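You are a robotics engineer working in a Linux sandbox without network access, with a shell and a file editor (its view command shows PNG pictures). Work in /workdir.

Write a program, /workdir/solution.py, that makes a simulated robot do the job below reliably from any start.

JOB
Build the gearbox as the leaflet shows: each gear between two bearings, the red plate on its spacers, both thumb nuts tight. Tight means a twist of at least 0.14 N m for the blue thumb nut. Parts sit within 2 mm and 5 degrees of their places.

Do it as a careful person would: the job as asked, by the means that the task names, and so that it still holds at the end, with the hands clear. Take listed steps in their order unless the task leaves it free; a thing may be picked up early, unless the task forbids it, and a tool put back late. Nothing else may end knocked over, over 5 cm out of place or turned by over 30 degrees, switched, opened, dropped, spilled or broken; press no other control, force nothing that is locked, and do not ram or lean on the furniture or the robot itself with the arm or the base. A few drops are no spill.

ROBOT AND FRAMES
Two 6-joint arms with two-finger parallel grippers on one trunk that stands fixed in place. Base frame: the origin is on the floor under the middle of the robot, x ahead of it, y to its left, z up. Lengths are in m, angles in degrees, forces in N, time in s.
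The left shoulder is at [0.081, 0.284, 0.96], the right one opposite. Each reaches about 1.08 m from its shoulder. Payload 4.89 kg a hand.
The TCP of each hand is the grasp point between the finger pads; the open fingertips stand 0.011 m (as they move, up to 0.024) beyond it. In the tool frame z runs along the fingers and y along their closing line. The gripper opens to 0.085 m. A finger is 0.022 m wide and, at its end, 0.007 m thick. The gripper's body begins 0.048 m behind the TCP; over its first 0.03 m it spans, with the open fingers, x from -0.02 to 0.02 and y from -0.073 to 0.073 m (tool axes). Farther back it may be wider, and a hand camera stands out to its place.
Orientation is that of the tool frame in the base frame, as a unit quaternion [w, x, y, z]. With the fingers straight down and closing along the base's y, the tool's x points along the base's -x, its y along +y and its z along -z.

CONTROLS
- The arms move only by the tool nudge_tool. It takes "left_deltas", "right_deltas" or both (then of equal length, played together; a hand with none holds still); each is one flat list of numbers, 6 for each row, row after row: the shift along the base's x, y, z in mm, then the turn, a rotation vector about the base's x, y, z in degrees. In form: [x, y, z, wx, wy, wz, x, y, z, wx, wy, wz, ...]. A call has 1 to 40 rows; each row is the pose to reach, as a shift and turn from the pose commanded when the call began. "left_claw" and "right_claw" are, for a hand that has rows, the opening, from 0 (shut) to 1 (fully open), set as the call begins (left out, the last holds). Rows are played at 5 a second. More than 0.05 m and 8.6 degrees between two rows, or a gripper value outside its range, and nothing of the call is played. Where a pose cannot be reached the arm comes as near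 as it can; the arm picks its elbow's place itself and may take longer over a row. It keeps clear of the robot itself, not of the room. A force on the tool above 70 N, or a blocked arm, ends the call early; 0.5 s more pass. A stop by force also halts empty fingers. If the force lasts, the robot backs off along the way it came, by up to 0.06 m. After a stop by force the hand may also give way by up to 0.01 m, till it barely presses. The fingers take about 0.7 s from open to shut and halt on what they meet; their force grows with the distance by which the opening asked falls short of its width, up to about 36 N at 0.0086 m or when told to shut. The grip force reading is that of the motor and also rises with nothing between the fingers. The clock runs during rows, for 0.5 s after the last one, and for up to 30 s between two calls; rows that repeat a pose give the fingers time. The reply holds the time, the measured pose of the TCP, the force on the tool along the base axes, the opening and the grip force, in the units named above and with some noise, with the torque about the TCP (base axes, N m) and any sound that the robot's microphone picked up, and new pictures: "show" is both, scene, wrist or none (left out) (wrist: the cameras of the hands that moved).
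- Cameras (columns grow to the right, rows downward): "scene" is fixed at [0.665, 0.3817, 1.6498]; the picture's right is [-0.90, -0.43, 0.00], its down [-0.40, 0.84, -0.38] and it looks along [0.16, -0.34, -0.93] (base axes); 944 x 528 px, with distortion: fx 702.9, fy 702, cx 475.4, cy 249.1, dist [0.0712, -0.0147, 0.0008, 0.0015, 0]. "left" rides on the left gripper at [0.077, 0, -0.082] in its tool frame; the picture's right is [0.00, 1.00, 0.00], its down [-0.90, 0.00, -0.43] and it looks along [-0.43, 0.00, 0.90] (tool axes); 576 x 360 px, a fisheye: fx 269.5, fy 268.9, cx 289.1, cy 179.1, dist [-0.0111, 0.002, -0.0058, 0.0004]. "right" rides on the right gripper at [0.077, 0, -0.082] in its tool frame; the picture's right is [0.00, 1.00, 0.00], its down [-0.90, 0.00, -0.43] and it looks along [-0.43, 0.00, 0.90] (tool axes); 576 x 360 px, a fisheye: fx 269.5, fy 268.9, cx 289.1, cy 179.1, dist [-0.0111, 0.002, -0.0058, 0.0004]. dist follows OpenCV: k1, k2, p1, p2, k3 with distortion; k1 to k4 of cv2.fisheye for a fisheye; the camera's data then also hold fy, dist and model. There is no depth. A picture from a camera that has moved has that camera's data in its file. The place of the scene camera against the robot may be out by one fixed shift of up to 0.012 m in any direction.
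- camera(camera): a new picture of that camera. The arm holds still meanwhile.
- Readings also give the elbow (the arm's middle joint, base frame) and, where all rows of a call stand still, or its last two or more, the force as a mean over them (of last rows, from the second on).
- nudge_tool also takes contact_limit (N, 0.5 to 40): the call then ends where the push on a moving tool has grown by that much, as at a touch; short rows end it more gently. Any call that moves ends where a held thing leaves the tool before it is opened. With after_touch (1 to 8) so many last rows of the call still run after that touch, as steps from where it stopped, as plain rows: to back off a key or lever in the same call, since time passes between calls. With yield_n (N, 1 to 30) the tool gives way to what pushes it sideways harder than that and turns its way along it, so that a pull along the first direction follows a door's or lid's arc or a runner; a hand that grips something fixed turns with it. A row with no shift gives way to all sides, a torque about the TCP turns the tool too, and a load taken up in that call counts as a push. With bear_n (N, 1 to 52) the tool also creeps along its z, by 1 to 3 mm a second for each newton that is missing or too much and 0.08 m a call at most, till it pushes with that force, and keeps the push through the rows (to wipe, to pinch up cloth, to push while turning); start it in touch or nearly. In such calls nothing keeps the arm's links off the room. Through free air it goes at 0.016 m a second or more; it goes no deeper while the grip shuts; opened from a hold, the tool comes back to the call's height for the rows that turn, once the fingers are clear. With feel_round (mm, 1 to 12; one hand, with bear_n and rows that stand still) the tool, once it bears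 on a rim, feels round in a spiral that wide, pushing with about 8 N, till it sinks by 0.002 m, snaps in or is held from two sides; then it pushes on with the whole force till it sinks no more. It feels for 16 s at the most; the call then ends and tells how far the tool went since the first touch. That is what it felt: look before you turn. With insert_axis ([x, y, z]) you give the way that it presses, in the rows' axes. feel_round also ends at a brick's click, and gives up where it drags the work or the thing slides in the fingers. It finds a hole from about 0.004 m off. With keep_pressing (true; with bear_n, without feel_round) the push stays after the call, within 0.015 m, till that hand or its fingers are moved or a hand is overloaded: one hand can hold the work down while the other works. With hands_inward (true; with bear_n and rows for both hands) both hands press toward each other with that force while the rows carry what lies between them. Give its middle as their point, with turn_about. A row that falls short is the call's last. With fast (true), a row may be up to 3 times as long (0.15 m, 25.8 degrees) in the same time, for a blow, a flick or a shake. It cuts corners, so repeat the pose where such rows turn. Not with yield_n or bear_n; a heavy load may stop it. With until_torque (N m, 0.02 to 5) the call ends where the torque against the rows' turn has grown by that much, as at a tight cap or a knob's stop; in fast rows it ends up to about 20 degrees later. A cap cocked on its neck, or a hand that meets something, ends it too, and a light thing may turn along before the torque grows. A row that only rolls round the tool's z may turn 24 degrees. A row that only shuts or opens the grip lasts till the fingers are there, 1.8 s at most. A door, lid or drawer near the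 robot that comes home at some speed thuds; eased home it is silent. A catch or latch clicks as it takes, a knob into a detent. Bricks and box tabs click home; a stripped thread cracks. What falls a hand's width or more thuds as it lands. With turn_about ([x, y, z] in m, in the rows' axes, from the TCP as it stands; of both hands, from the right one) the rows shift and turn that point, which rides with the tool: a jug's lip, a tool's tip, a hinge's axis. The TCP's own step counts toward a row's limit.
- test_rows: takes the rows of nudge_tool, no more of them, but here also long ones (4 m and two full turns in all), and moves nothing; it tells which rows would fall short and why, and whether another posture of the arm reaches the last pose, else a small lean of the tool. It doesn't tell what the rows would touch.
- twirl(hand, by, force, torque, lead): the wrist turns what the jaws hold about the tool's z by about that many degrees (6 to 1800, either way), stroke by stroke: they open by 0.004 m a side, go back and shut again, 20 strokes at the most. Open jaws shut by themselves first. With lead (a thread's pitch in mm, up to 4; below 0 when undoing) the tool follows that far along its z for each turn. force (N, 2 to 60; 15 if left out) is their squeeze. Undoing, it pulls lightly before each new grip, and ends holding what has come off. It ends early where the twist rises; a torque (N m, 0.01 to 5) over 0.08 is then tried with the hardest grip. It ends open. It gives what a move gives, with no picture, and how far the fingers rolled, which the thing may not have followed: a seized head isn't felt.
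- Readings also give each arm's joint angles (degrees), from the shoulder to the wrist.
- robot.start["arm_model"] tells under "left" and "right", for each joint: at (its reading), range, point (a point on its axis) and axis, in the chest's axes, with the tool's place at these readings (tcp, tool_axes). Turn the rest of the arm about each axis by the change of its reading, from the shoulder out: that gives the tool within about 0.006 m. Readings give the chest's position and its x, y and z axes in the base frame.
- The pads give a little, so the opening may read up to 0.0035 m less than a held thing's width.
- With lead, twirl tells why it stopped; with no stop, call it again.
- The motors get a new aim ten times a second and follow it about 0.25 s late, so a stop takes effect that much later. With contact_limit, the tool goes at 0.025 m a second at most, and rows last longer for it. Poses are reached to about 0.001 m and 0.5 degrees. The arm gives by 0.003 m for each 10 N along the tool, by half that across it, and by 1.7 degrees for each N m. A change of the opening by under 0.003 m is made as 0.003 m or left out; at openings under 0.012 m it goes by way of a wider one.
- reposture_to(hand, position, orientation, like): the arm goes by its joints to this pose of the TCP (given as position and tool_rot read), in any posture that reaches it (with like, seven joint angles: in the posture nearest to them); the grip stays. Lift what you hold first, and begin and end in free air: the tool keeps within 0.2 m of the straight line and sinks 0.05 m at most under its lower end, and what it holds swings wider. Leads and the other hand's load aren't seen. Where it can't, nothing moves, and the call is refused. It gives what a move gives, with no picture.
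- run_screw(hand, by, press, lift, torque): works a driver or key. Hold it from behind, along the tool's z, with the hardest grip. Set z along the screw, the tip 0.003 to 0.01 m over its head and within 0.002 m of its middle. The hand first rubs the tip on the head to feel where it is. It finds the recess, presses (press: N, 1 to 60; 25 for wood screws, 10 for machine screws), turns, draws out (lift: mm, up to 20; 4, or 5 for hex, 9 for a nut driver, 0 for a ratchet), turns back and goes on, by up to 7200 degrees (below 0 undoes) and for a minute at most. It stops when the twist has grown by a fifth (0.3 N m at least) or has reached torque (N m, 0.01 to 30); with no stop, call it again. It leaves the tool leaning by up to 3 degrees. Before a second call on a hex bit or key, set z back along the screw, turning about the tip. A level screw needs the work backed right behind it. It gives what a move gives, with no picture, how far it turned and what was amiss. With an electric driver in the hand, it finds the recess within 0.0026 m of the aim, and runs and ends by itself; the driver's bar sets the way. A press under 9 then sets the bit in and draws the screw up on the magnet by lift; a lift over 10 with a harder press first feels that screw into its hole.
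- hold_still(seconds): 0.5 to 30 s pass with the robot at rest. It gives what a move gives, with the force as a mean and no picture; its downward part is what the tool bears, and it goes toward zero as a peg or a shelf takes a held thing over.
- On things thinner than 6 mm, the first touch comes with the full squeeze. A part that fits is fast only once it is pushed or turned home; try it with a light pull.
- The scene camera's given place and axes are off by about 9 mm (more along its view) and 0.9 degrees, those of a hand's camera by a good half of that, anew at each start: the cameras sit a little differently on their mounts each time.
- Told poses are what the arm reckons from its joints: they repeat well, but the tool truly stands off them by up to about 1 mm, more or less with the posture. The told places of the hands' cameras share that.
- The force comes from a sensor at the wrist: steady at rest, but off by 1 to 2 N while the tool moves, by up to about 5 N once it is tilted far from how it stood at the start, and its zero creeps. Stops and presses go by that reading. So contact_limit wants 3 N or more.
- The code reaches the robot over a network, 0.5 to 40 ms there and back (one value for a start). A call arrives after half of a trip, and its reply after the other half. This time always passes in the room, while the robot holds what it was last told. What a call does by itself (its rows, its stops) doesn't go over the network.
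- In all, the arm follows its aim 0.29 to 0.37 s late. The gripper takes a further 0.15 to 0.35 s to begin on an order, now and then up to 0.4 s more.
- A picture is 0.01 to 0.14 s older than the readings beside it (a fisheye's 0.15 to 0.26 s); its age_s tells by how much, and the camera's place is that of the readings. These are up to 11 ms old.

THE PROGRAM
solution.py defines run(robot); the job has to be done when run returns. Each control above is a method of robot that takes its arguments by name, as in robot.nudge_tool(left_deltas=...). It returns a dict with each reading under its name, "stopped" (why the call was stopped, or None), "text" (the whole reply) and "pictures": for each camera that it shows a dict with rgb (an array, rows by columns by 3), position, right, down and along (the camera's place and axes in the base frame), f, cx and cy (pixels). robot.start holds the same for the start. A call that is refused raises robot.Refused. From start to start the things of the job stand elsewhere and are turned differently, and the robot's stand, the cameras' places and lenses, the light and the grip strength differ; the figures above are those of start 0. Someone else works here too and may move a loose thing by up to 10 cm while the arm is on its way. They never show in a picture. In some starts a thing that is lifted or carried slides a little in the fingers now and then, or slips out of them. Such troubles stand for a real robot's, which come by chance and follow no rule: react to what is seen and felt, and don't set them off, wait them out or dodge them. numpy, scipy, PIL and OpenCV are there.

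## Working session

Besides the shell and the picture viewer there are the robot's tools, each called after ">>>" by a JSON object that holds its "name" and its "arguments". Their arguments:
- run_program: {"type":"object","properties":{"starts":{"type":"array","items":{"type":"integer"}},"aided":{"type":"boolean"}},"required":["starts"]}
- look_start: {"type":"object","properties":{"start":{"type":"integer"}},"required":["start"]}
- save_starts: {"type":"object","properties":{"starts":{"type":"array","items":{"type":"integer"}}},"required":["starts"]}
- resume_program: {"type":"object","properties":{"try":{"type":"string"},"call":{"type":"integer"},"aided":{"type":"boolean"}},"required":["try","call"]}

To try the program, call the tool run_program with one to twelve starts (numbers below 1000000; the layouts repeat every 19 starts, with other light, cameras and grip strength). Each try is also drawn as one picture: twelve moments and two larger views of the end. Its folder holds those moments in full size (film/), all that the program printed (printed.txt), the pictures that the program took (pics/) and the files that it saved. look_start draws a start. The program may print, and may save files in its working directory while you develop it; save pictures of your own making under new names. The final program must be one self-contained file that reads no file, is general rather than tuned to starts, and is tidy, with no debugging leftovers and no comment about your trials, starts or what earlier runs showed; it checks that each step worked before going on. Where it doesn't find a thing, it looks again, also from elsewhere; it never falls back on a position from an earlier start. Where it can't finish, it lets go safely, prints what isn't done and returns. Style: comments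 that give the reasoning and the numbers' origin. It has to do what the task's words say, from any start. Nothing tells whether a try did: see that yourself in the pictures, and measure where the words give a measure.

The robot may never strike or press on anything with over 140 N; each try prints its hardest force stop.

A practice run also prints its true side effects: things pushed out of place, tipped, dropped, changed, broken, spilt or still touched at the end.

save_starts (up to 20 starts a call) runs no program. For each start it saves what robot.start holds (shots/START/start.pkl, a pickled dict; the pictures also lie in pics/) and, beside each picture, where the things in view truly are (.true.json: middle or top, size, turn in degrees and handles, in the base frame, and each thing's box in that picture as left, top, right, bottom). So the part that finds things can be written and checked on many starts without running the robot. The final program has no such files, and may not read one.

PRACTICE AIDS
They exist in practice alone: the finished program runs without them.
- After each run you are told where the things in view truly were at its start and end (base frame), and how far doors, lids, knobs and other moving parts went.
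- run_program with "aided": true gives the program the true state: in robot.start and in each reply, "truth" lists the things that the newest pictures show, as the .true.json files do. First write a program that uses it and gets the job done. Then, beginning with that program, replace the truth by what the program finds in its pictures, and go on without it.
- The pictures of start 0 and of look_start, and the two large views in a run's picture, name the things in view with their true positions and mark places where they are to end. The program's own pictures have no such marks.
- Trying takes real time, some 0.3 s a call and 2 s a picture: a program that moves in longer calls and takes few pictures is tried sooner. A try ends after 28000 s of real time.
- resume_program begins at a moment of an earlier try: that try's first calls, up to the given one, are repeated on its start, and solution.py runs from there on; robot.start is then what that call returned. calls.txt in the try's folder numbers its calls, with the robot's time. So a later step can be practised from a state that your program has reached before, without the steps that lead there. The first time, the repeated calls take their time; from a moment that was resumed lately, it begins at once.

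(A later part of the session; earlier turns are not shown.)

View /workdir/v/a.png

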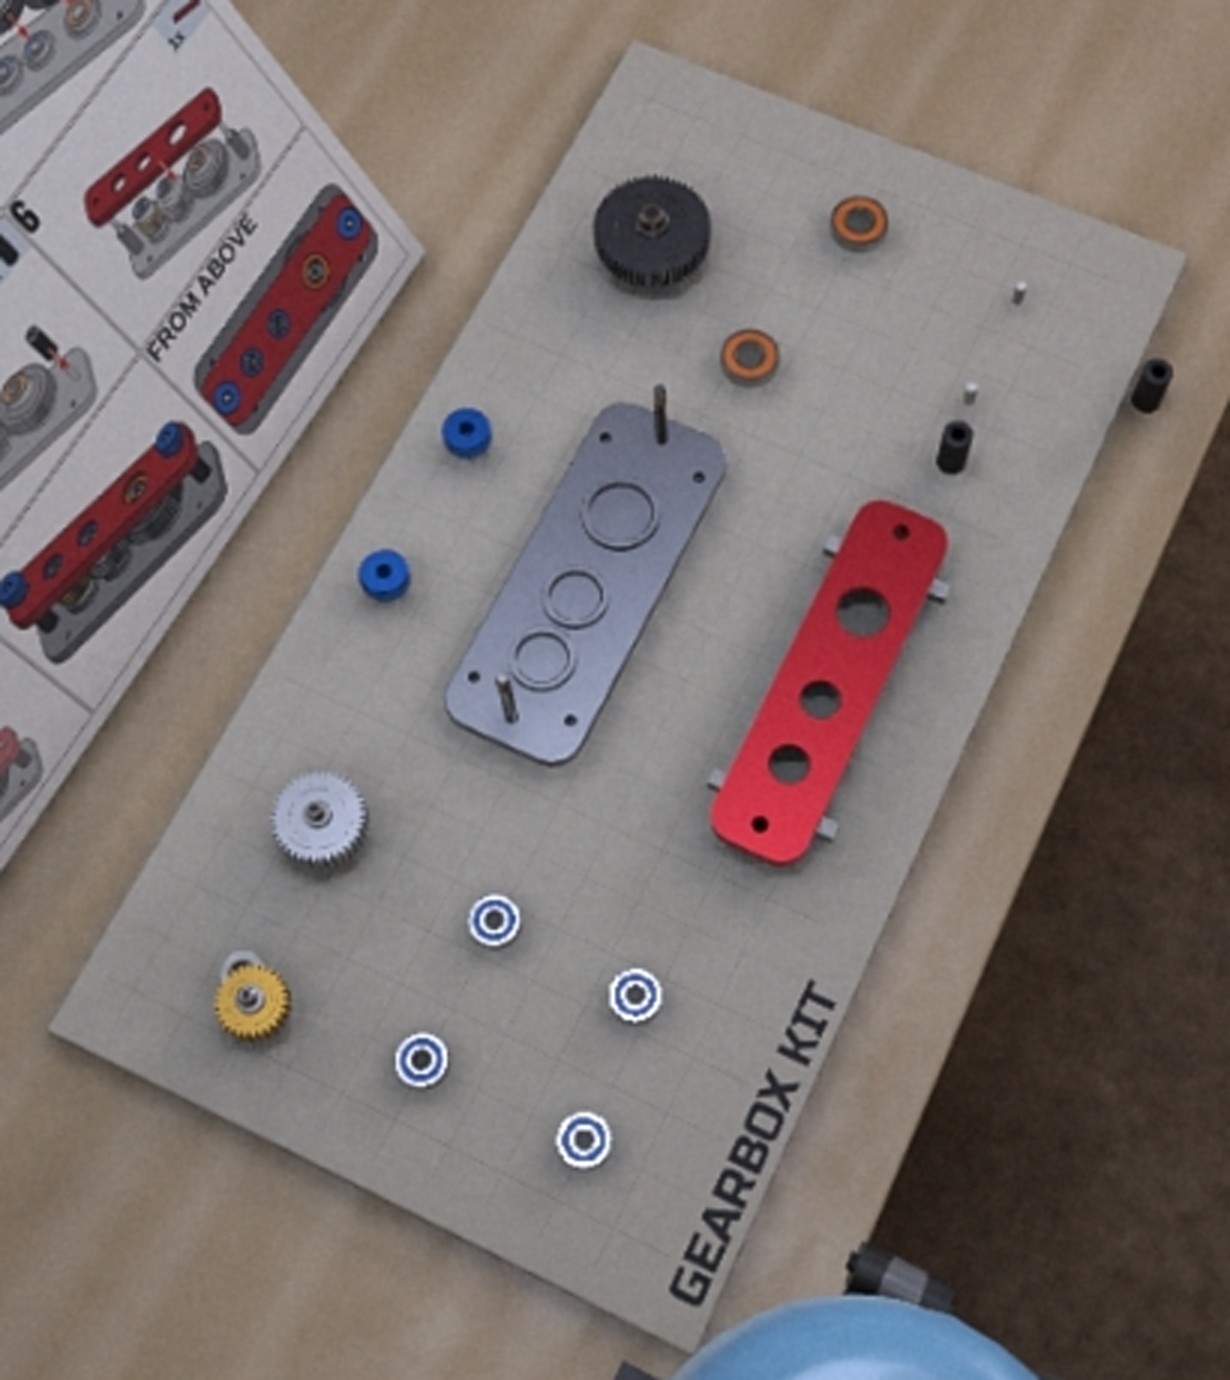

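View /workdir/v/b.png

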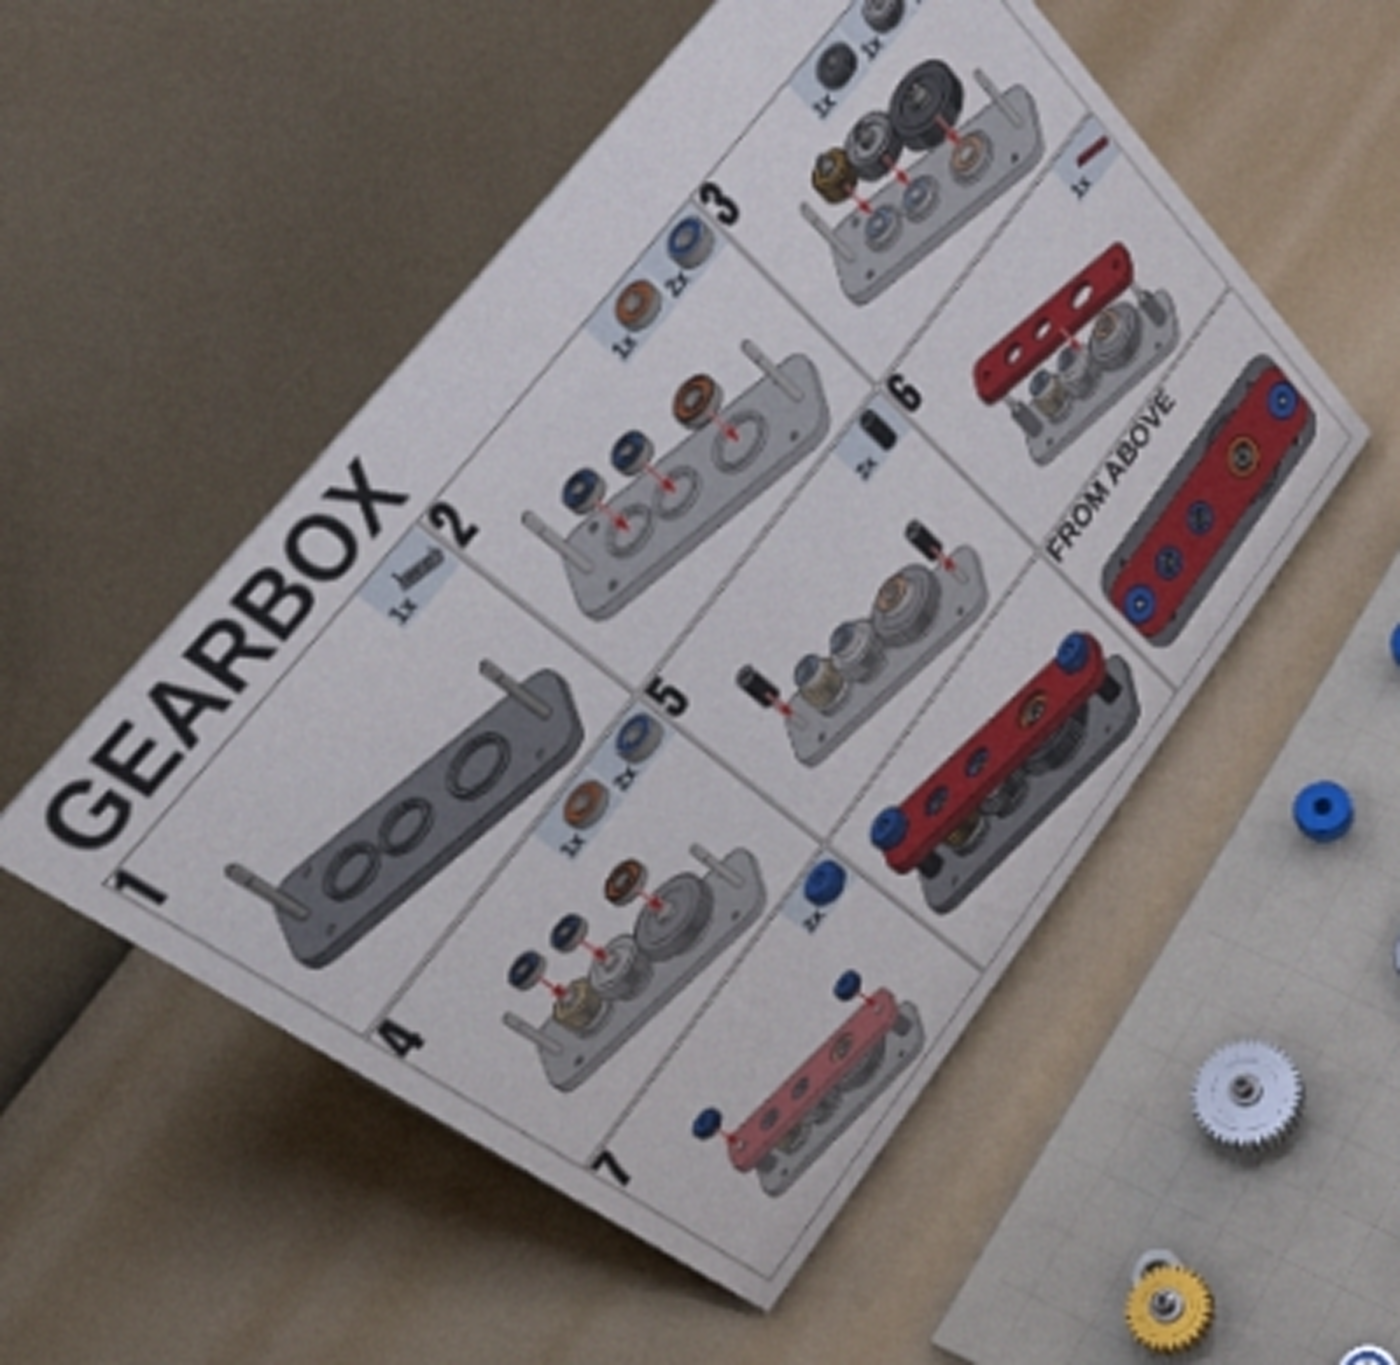

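View /workdir/v/m0.png

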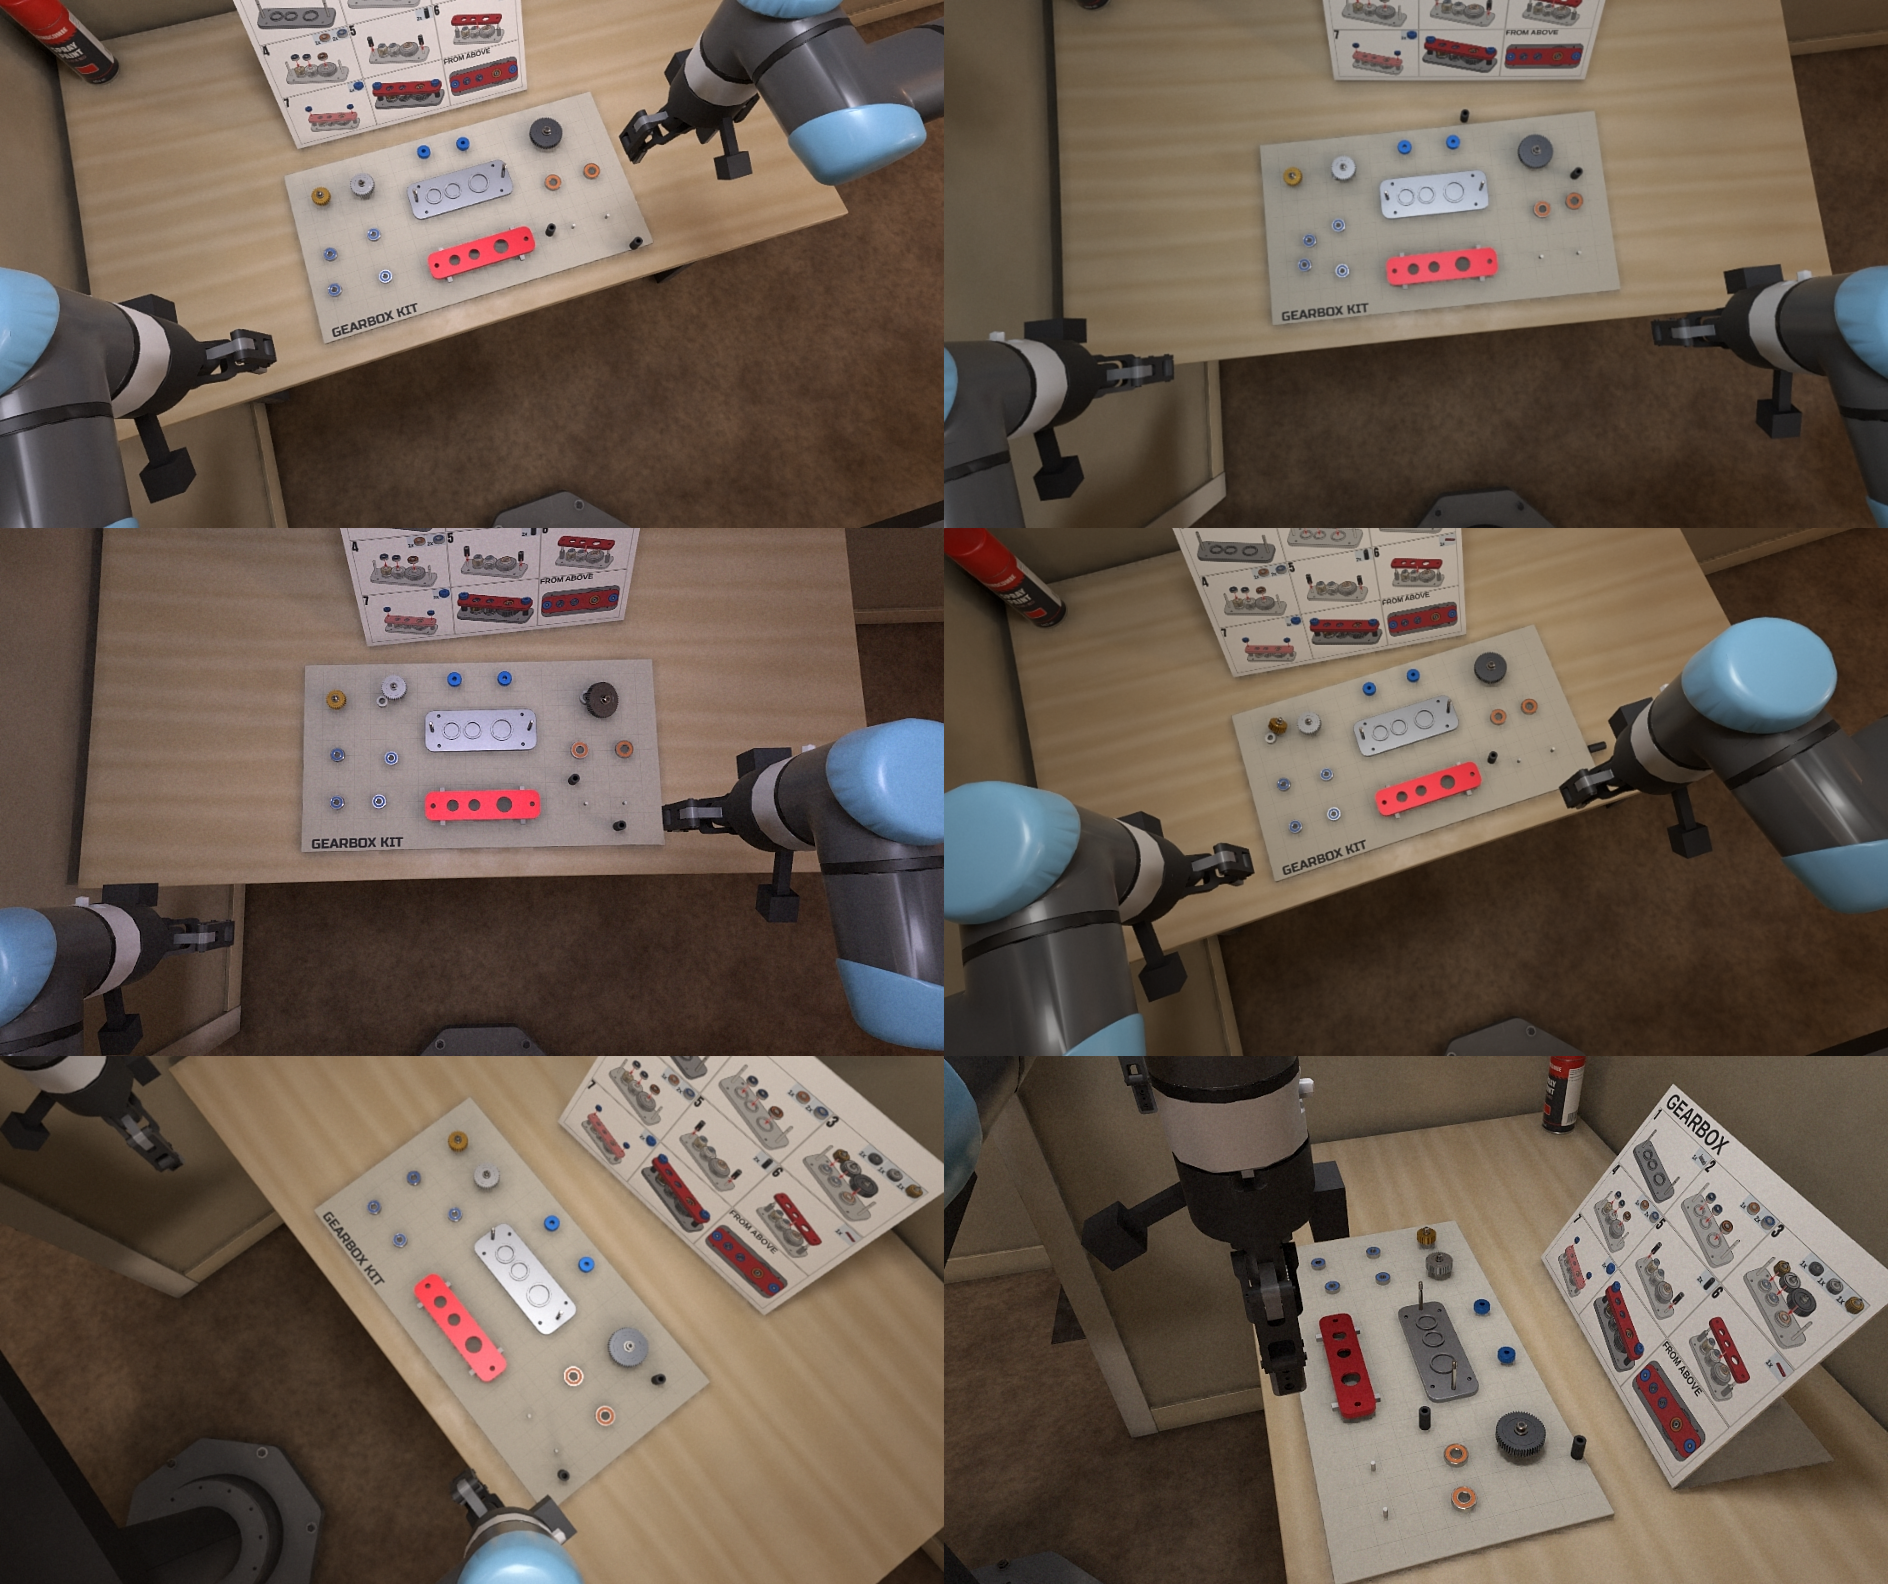

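View /workdir/v/m1.png

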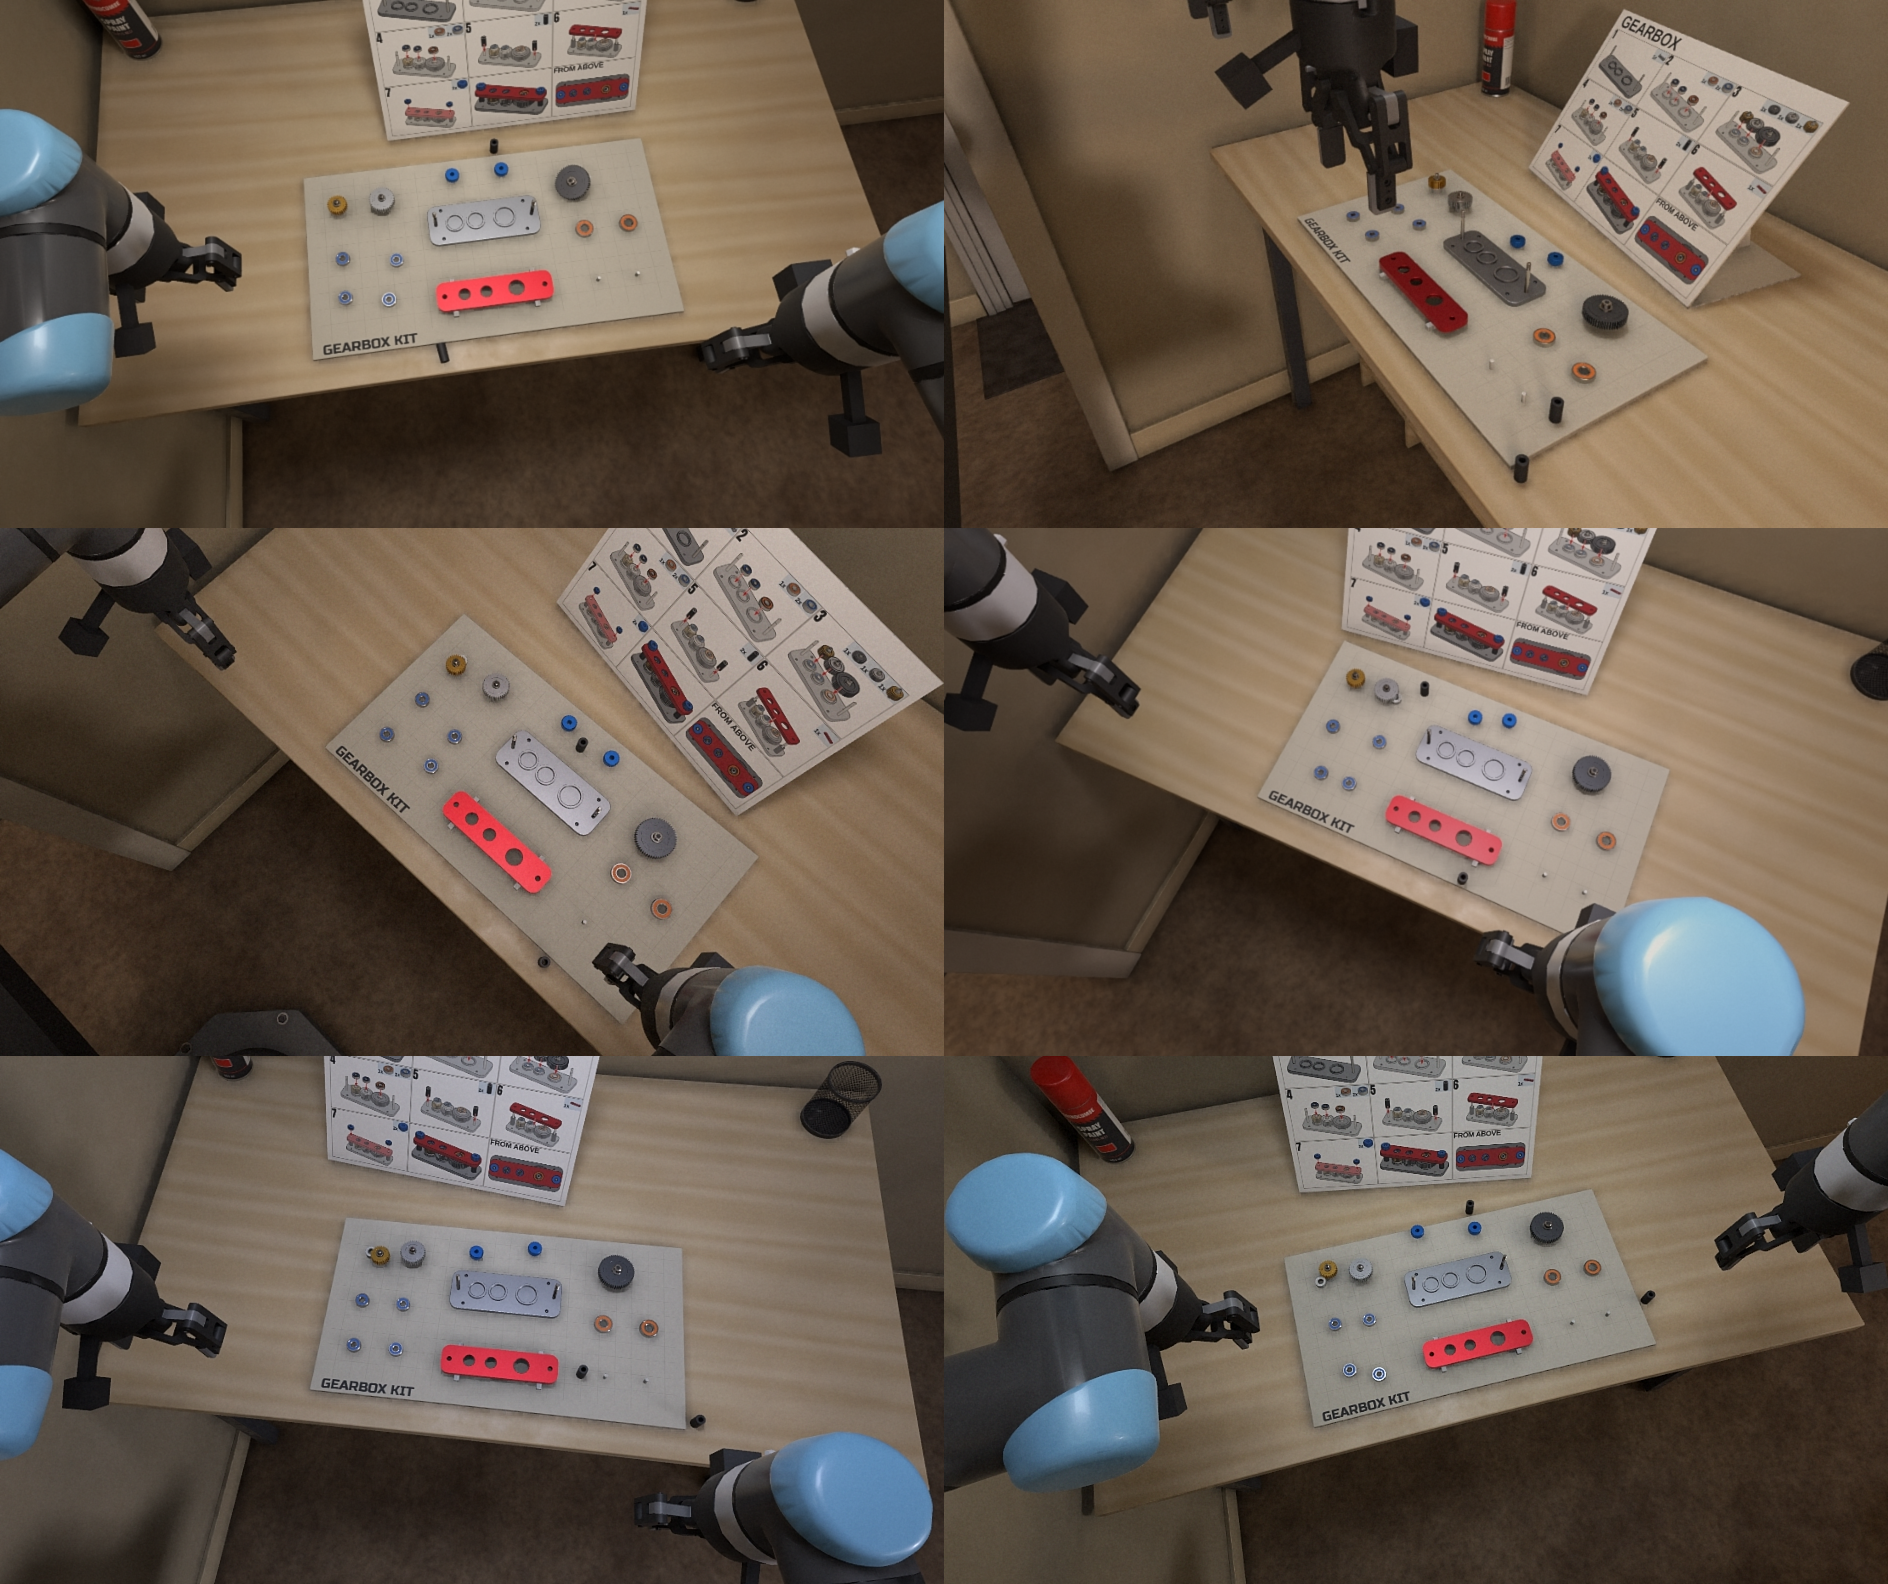

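View /workdir/v/m2.png

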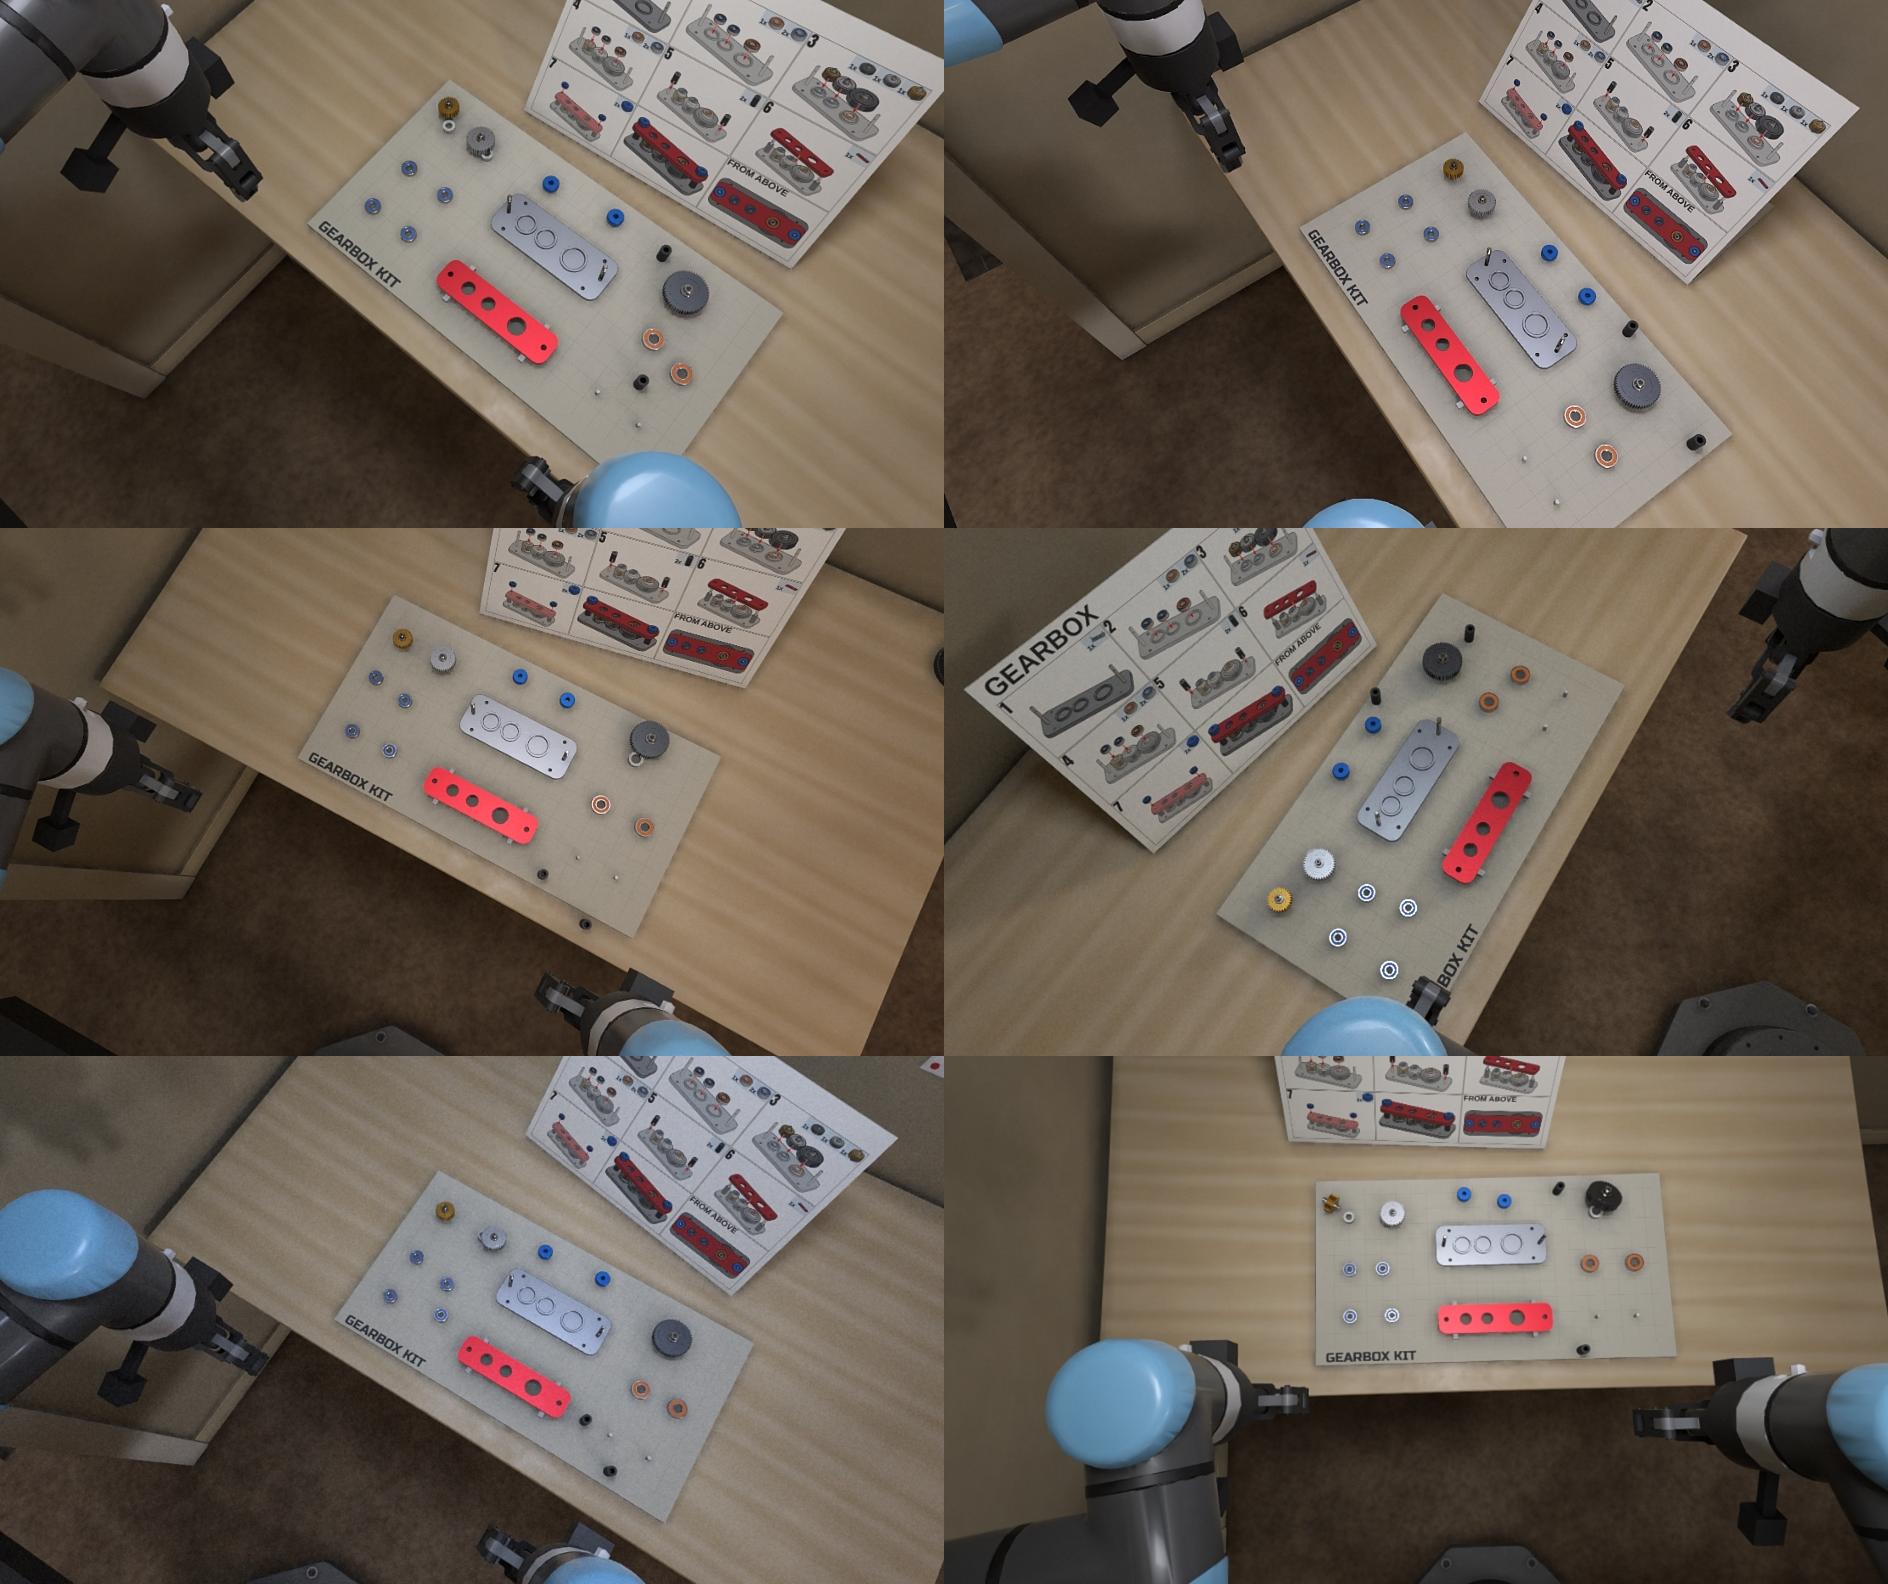

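```bash
cd /workdir; python3 -c "
import json,pickle,numpy as np
for i in range(19):
    T={}
    for c in ('scene','left','right'):
        d=json.load(open(f'/workdir/shots/{i}/pics/000_{c}.true.json'))
        for t in d['things']: T[(t['name'],tuple(t['centre']))]=t
    s=pickle.load(open(f'shots/{i}/start.pkl','rb'))
    tp=[t for t in T.values() if 'top plate' in t['name']][0]
    b=[t for t in T.values() if 'board' in t['name']]
    print(i,'board',b[0]['centre'] if b else None,'top',tp['centre'],tp['yaw'],'base',[(t['centre'],t['yaw']) for t in T.values() if 'base' in t['name']],'L',s['left_position'],'R',s['right_position'], len(T))
    for t in sorted(T.values(),key=lambda t:t['name']):
        if t['tilt']!=0 or 'spacer' in t['name'] or not any(k in t['name'] for k in ('gear','bearing','nut')): print('      ',t['name'],t['centre'],t['yaw'],t['tilt'],t['foot_top_z'])
"
```

```text
0 board [0.84, 0.05, 0.751] top [0.755, 0.05, 0.76] -90.0 base [] L [0.642, 0.3729, 0.9935] R [0.5463, -0.1283, 1.0202] 15
       spacer sleeve [0.75, -0.077, 0.762] 57.0 0 [0.748, 0.776]
       spacer sleeve [0.68, -0.15, 0.754] 163.0 0 [0.74, 0.768]
1 board [0.79, 0.0, 0.751] top [0.705, 0.0, 0.76] -90.0 base [([0.825, 0.0, 0.777], -90.0)] L [0.5761, 0.3209, 1.0879] R [0.706, -0.2421, 1.0015] 16
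       spacer sleeve [0.708, -0.12, 0.762] -55.0 0 [0.748, 0.776]
       spacer sleeve [0.645, -0.245, 0.762] -128.0 0 [0.748, 0.776]
2 board None top [0.755, 0.05, 0.76] -90.0 base [] L [0.6476, 0.4098, 1.0801] R [0.6317, -0.2146, 1.0612] 14
       spacer sleeve [1.002, -0.014, 0.754] -11.0 0 [0.74, 0.768]
       spacer sleeve [0.883, -0.182, 0.762] 43.0 0 [0.748, 0.776]
3 board [0.79, 0.0, 0.751] top [0.705, 0.0, 0.76] -90.0 base [([0.825, 0.0, 0.777], -90.0)] L [0.5455, 0.3413, 1.0052] R [0.6495, -0.2435, 1.0594] 16
       large gear [0.867, -0.192, 0.764] 148.0 26 [0.736, 0.792]
       spacer sleeve [0.669, -0.208, 0.762] 42.0 0 [0.748, 0.776]
       spacer sleeve [0.742, -0.142, 0.762] -144.0 0 [0.748, 0.776]
4 board [0.79, 0.0, 0.751] top [0.705, 0.0, 0.76] -90.0 base [([0.825, 0.0, 0.777], -90.0)] L [0.6031, 0.2929, 1.0831] R [0.571, -0.1721, 1.0525] 16
       small gear [0.89, 0.207, 0.761] -39.0 46 [0.738, 0.784]
       spacer sleeve [0.688, -0.295, 0.746] 178.0 90 [0.737, 0.756]
       spacer sleeve [0.722, -0.118, 0.762] 117.0 0 [0.748, 0.776]
5 board [0.79, -0.05, 0.751] top [0.705, -0.05, 0.76] -90.0 base [([0.825, -0.05, 0.777], -90.0)] L [0.5516, 0.3043, 1.0117] R [0.5999, -0.2791, 1.0415] 16
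       spacer sleeve [0.692, -0.301, 0.762] 28.0 0 [0.748, 0.776]
       spacer sleeve [0.88, -0.281, 0.762] 78.0 0 [0.748, 0.776]
6 board [0.79, -0.1, 0.751] top [0.705, -0.1, 0.76] -90.0 base [([0.825, -0.1, 0.777], -90.0)] L [0.5266, 0.1923, 1.0192] R [0.6335, -0.3536, 1.0688] 16
       spacer sleeve [0.777, -0.216, 0.762] 44.0 0 [0.748, 0.776]
       spacer sleeve [0.932, -0.302, 0.762] 120.0 0 [0.748, 0.776]
7 board None top [0.705, 0.0, 0.76] -90.0 base [] L [0.6762, 0.3491, 1.0386] R [0.514, -0.2232, 1.0898] 14
       large gear [0.866, -0.149, 0.764] -145.0 26 [0.736, 0.792]
       spacer sleeve [0.625, 0.089, 0.746] 98.0 90 [0.737, 0.756]
       spacer sleeve [0.953, -0.035, 0.754] 86.0 0 [0.74, 0.768]
8 board [0.79, 0.05, 0.751] top [0.705, 0.05, 0.76] -90.0 base [([0.825, 0.05, 0.777], -90.0)] L [0.558, 0.3072, 1.0797] R [0.5515, -0.0985, 1.0521] 16
       spacer sleeve [0.719, -0.207, 0.762] 50.0 0 [0.748, 0.776]
       spacer sleeve [0.644, -0.241, 0.754] -141.0 0 [0.74, 0.768]
9 board [0.79, -0.05, 0.751] top [0.705, -0.05, 0.76] -90.0 base [([0.825, -0.05, 0.777], -90.0)] L [0.6134, 0.3301, 0.9969] R [0.6498, -0.2899, 0.9894] 16
       spacer sleeve [0.893, -0.046, 0.762] 129.0 0 [0.748, 0.776]
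       spacer sleeve [0.629, -0.204, 0.754] -125.0 0 [0.74, 0.768]
10 board None top [0.705, 0.0, 0.76] -90.0 base [] L [0.6178, 0.3755, 1.0612] R [0.5374, -0.1604, 1.0813] 14
       spacer sleeve [0.905, 0.118, 0.762] -32.0 0 [0.748, 0.776]
       spacer sleeve [0.65, -0.054, 0.762] 34.0 0 [0.748, 0.776]
11 board [0.84, 0.05, 0.751] top [0.755, 0.05, 0.76] -90.0 base [] L [0.6558, 0.4017, 1.0421] R [0.5358, -0.1629, 0.9982] 15
       spacer sleeve [0.756, -0.074, 0.762] -150.0 0 [0.748, 0.776]
       spacer sleeve [0.702, -0.244, 0.754] -48.0 0 [0.74, 0.768]
12 board [0.79, 0.0, 0.751] top [0.705, 0.0, 0.76] -90.0 base [([0.825, 0.0, 0.777], -90.0)] L [0.6894, 0.3383, 1.059] R [0.6601, -0.3054, 1.0297] 16
       spacer sleeve [0.953, -0.056, 0.754] 30.0 0 [0.74, 0.768]
       spacer sleeve [0.717, -0.293, 0.754] 131.0 0 [0.74, 0.768]
13 board [0.79, 0.1, 0.751] top [0.705, 0.1, 0.76] -90.0 base [([0.825, 0.1, 0.777], -90.0)] L [0.582, 0.3524, 1.0427] R [0.5476, -0.1225, 1.0054] 16
       spacer sleeve [0.747, -0.093, 0.762] -69.0 0 [0.748, 0.776]
       spacer sleeve [0.904, -0.019, 0.762] -24.0 0 [0.748, 0.776]
14 board [0.84, 0.05, 0.751] top [0.755, 0.05, 0.76] -90.0 base [] L [0.627, 0.3129, 1.0502] R [0.5408, -0.147, 1.0103] 15
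       spacer sleeve [0.938, -0.211, 0.762] 136.0 0 [0.748, 0.776]
       spacer sleeve [0.972, -0.058, 0.762] 6.0 0 [0.748, 0.776]
15 board [0.79, 0.1, 0.751] top [0.705, 0.1, 0.76] -90.0 base [] L [0.5344, 0.4203, 0.9875] R [0.5454, -0.1269, 1.0291] 15
       spacer sleeve [0.626, -0.111, 0.754] -49.0 0 [0.74, 0.768]
       spacer sleeve [0.659, -0.026, 0.762] -34.0 0 [0.748, 0.776]
16 board [0.79, 0.0, 0.751] top [0.705, 0.0, 0.76] -90.0 base [([0.825, 0.0, 0.777], -90.0)] L [0.6467, 0.3121, 1.0582] R [0.5319, -0.1767, 1.0416] 16
       spacer sleeve [0.927, -0.077, 0.762] 173.0 0 [0.748, 0.776]
       spacer sleeve [0.866, -0.231, 0.762] -178.0 0 [0.748, 0.776]
17 board [0.79, -0.1, 0.751] top [0.705, -0.1, 0.76] -90.0 base [([0.825, -0.1, 0.777], -90.0)] L [0.5273, 0.1902, 0.9872] R [0.5072, -0.238, 1.0147] 16
       spacer sleeve [0.66, -0.282, 0.762] 104.0 0 [0.748, 0.776]
       spacer sleeve [0.704, -0.22, 0.762] -39.0 0 [0.748, 0.776]
18 board [0.79, 0.05, 0.751] top [0.705, 0.05, 0.76] -90.0 base [([0.825, 0.05, 0.777], -90.0)] L [0.5814, 0.3604, 1.05] R [0.552, -0.0969, 1.076] 16
       large gear [0.897, -0.132, 0.764] -170.0 26 [0.734, 0.795]
       small gear [0.897, 0.302, 0.761] -31.0 90 [0.743, 0.78]
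       spacer sleeve [0.653, -0.082, 0.762] 165.0 0 [0.748, 0.776]
       spacer sleeve [0.912, -0.061, 0.762] -135.0 0 [0.748, 0.776]
```

```bash
cd /workdir
cat > solution.py <<'E'
import numpy as np, os, sys
from scipy.spatial.transform import Rotation as Rot
DOWN=np.diag([-1.,1,-1])
def q2R(q): return Rot.from_quat([q[1],q[2],q[3],q[0]]).as_matrix()
def Rz(d): return Rot.from_euler('z',d,degrees=True).as_matrix()
class H:
    def __init__(s,robot,name):
        s.r=robot;s.n=name;s.upd(robot.start);s.cp=s.p.copy();s.cR=s.R.copy()
    def upd(s,o):
        s.o=o
        s.p=np.array(o[s.n+'_position']);s.R=q2R(o[s.n+'_tool_rot'])
    def go(s,p,R=None,claw=None,step=0.03,hold=0,**k):
        R=s.cR if R is None else R
        d=np.array(p)-s.cp; w=Rot.from_matrix(R@s.cR.T).as_rotvec(degrees=True)
        n=int(max(1,np.ceil(np.linalg.norm(d)/step),np.ceil(np.linalg.norm(w)/8)))
        rows=[np.r_[d*1000,w]*(i+1)/n for i in range(n)]+[np.r_[d*1000,w]]*hold
        a={s.n+'_deltas':[float(x) for x in np.ravel(rows)]}
        if claw is not None:a[s.n+'_claw']=claw
        o=s.r.nudge_tool(**a,**k);s.upd(o)
        s.cp=np.array(p,float);s.cR=R
        print(s.n,'to',np.round(p,4),'err',np.round((s.p-s.cp)*1000,1),np.round(Rot.from_matrix(s.R@s.cR.T).as_rotvec(degrees=True),2),o['stopped'],o[s.n+'_ft_force'],o[s.n+'_finger_gap'],o['t'])
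        if o['stopped']: s.cp=s.p.copy()
        return o
def run(robot):
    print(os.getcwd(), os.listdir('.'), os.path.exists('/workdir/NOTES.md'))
    print(robot.start.get('truth'))
    r=H(robot,'right');l=H(robot,'left')
    o=r.go([0.825,0,0.90],DOWN,show='wrist');print(o['text']);print(o.keys())
    r.go([0.825,0,0.83],DOWN,show='wrist')
    r.go([0.825,0,0.83],Rz(90)@DOWN,show='wrist')
    r.go([0.825,0,0.79],Rz(90)@DOWN,show='wrist')
    r.go([0.825,0,0.86],Rz(90)@DOWN)
    r.go([0.875,-0.17,0.83],DOWN,show='wrist')
    r.go([0.72,0,0.82],DOWN,show='wrist')
    r.go([0.72,-0.18,0.82],DOWN,show='wrist')
    for c in (1,0.75,0.6,0.45,0.3,0.15,0):
        r.go([0.69,-0.18+0.0,0.80],DOWN,claw=c,hold=4) if 0 else None
    r.go([0.70,-0.36,0.82],DOWN)
    for c in (1,0.75,0.6,0.45,0.3,0.15,0):
        r.go([0.70,-0.36,0.775],DOWN,claw=c,hold=5,show='wrist' if c in(0.3,0) else 'none')
        o=r.go([0.70,-0.36,0.74],DOWN,contact_limit=4,step=0.002)
        print('touch',c,r.p,o['right_finger_gap'],o['right_ft_force'])
        if c==1: print(o['text'])
    r.go([0.65,-0.36,0.95],DOWN)
    l.go([0.85,0.19,0.83],DOWN,show='wrist')
    l.go([0.88,0.05,0.83],DOWN,show='wrist')
    print(l.o['text'])
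E
```

```text
(no output)
```

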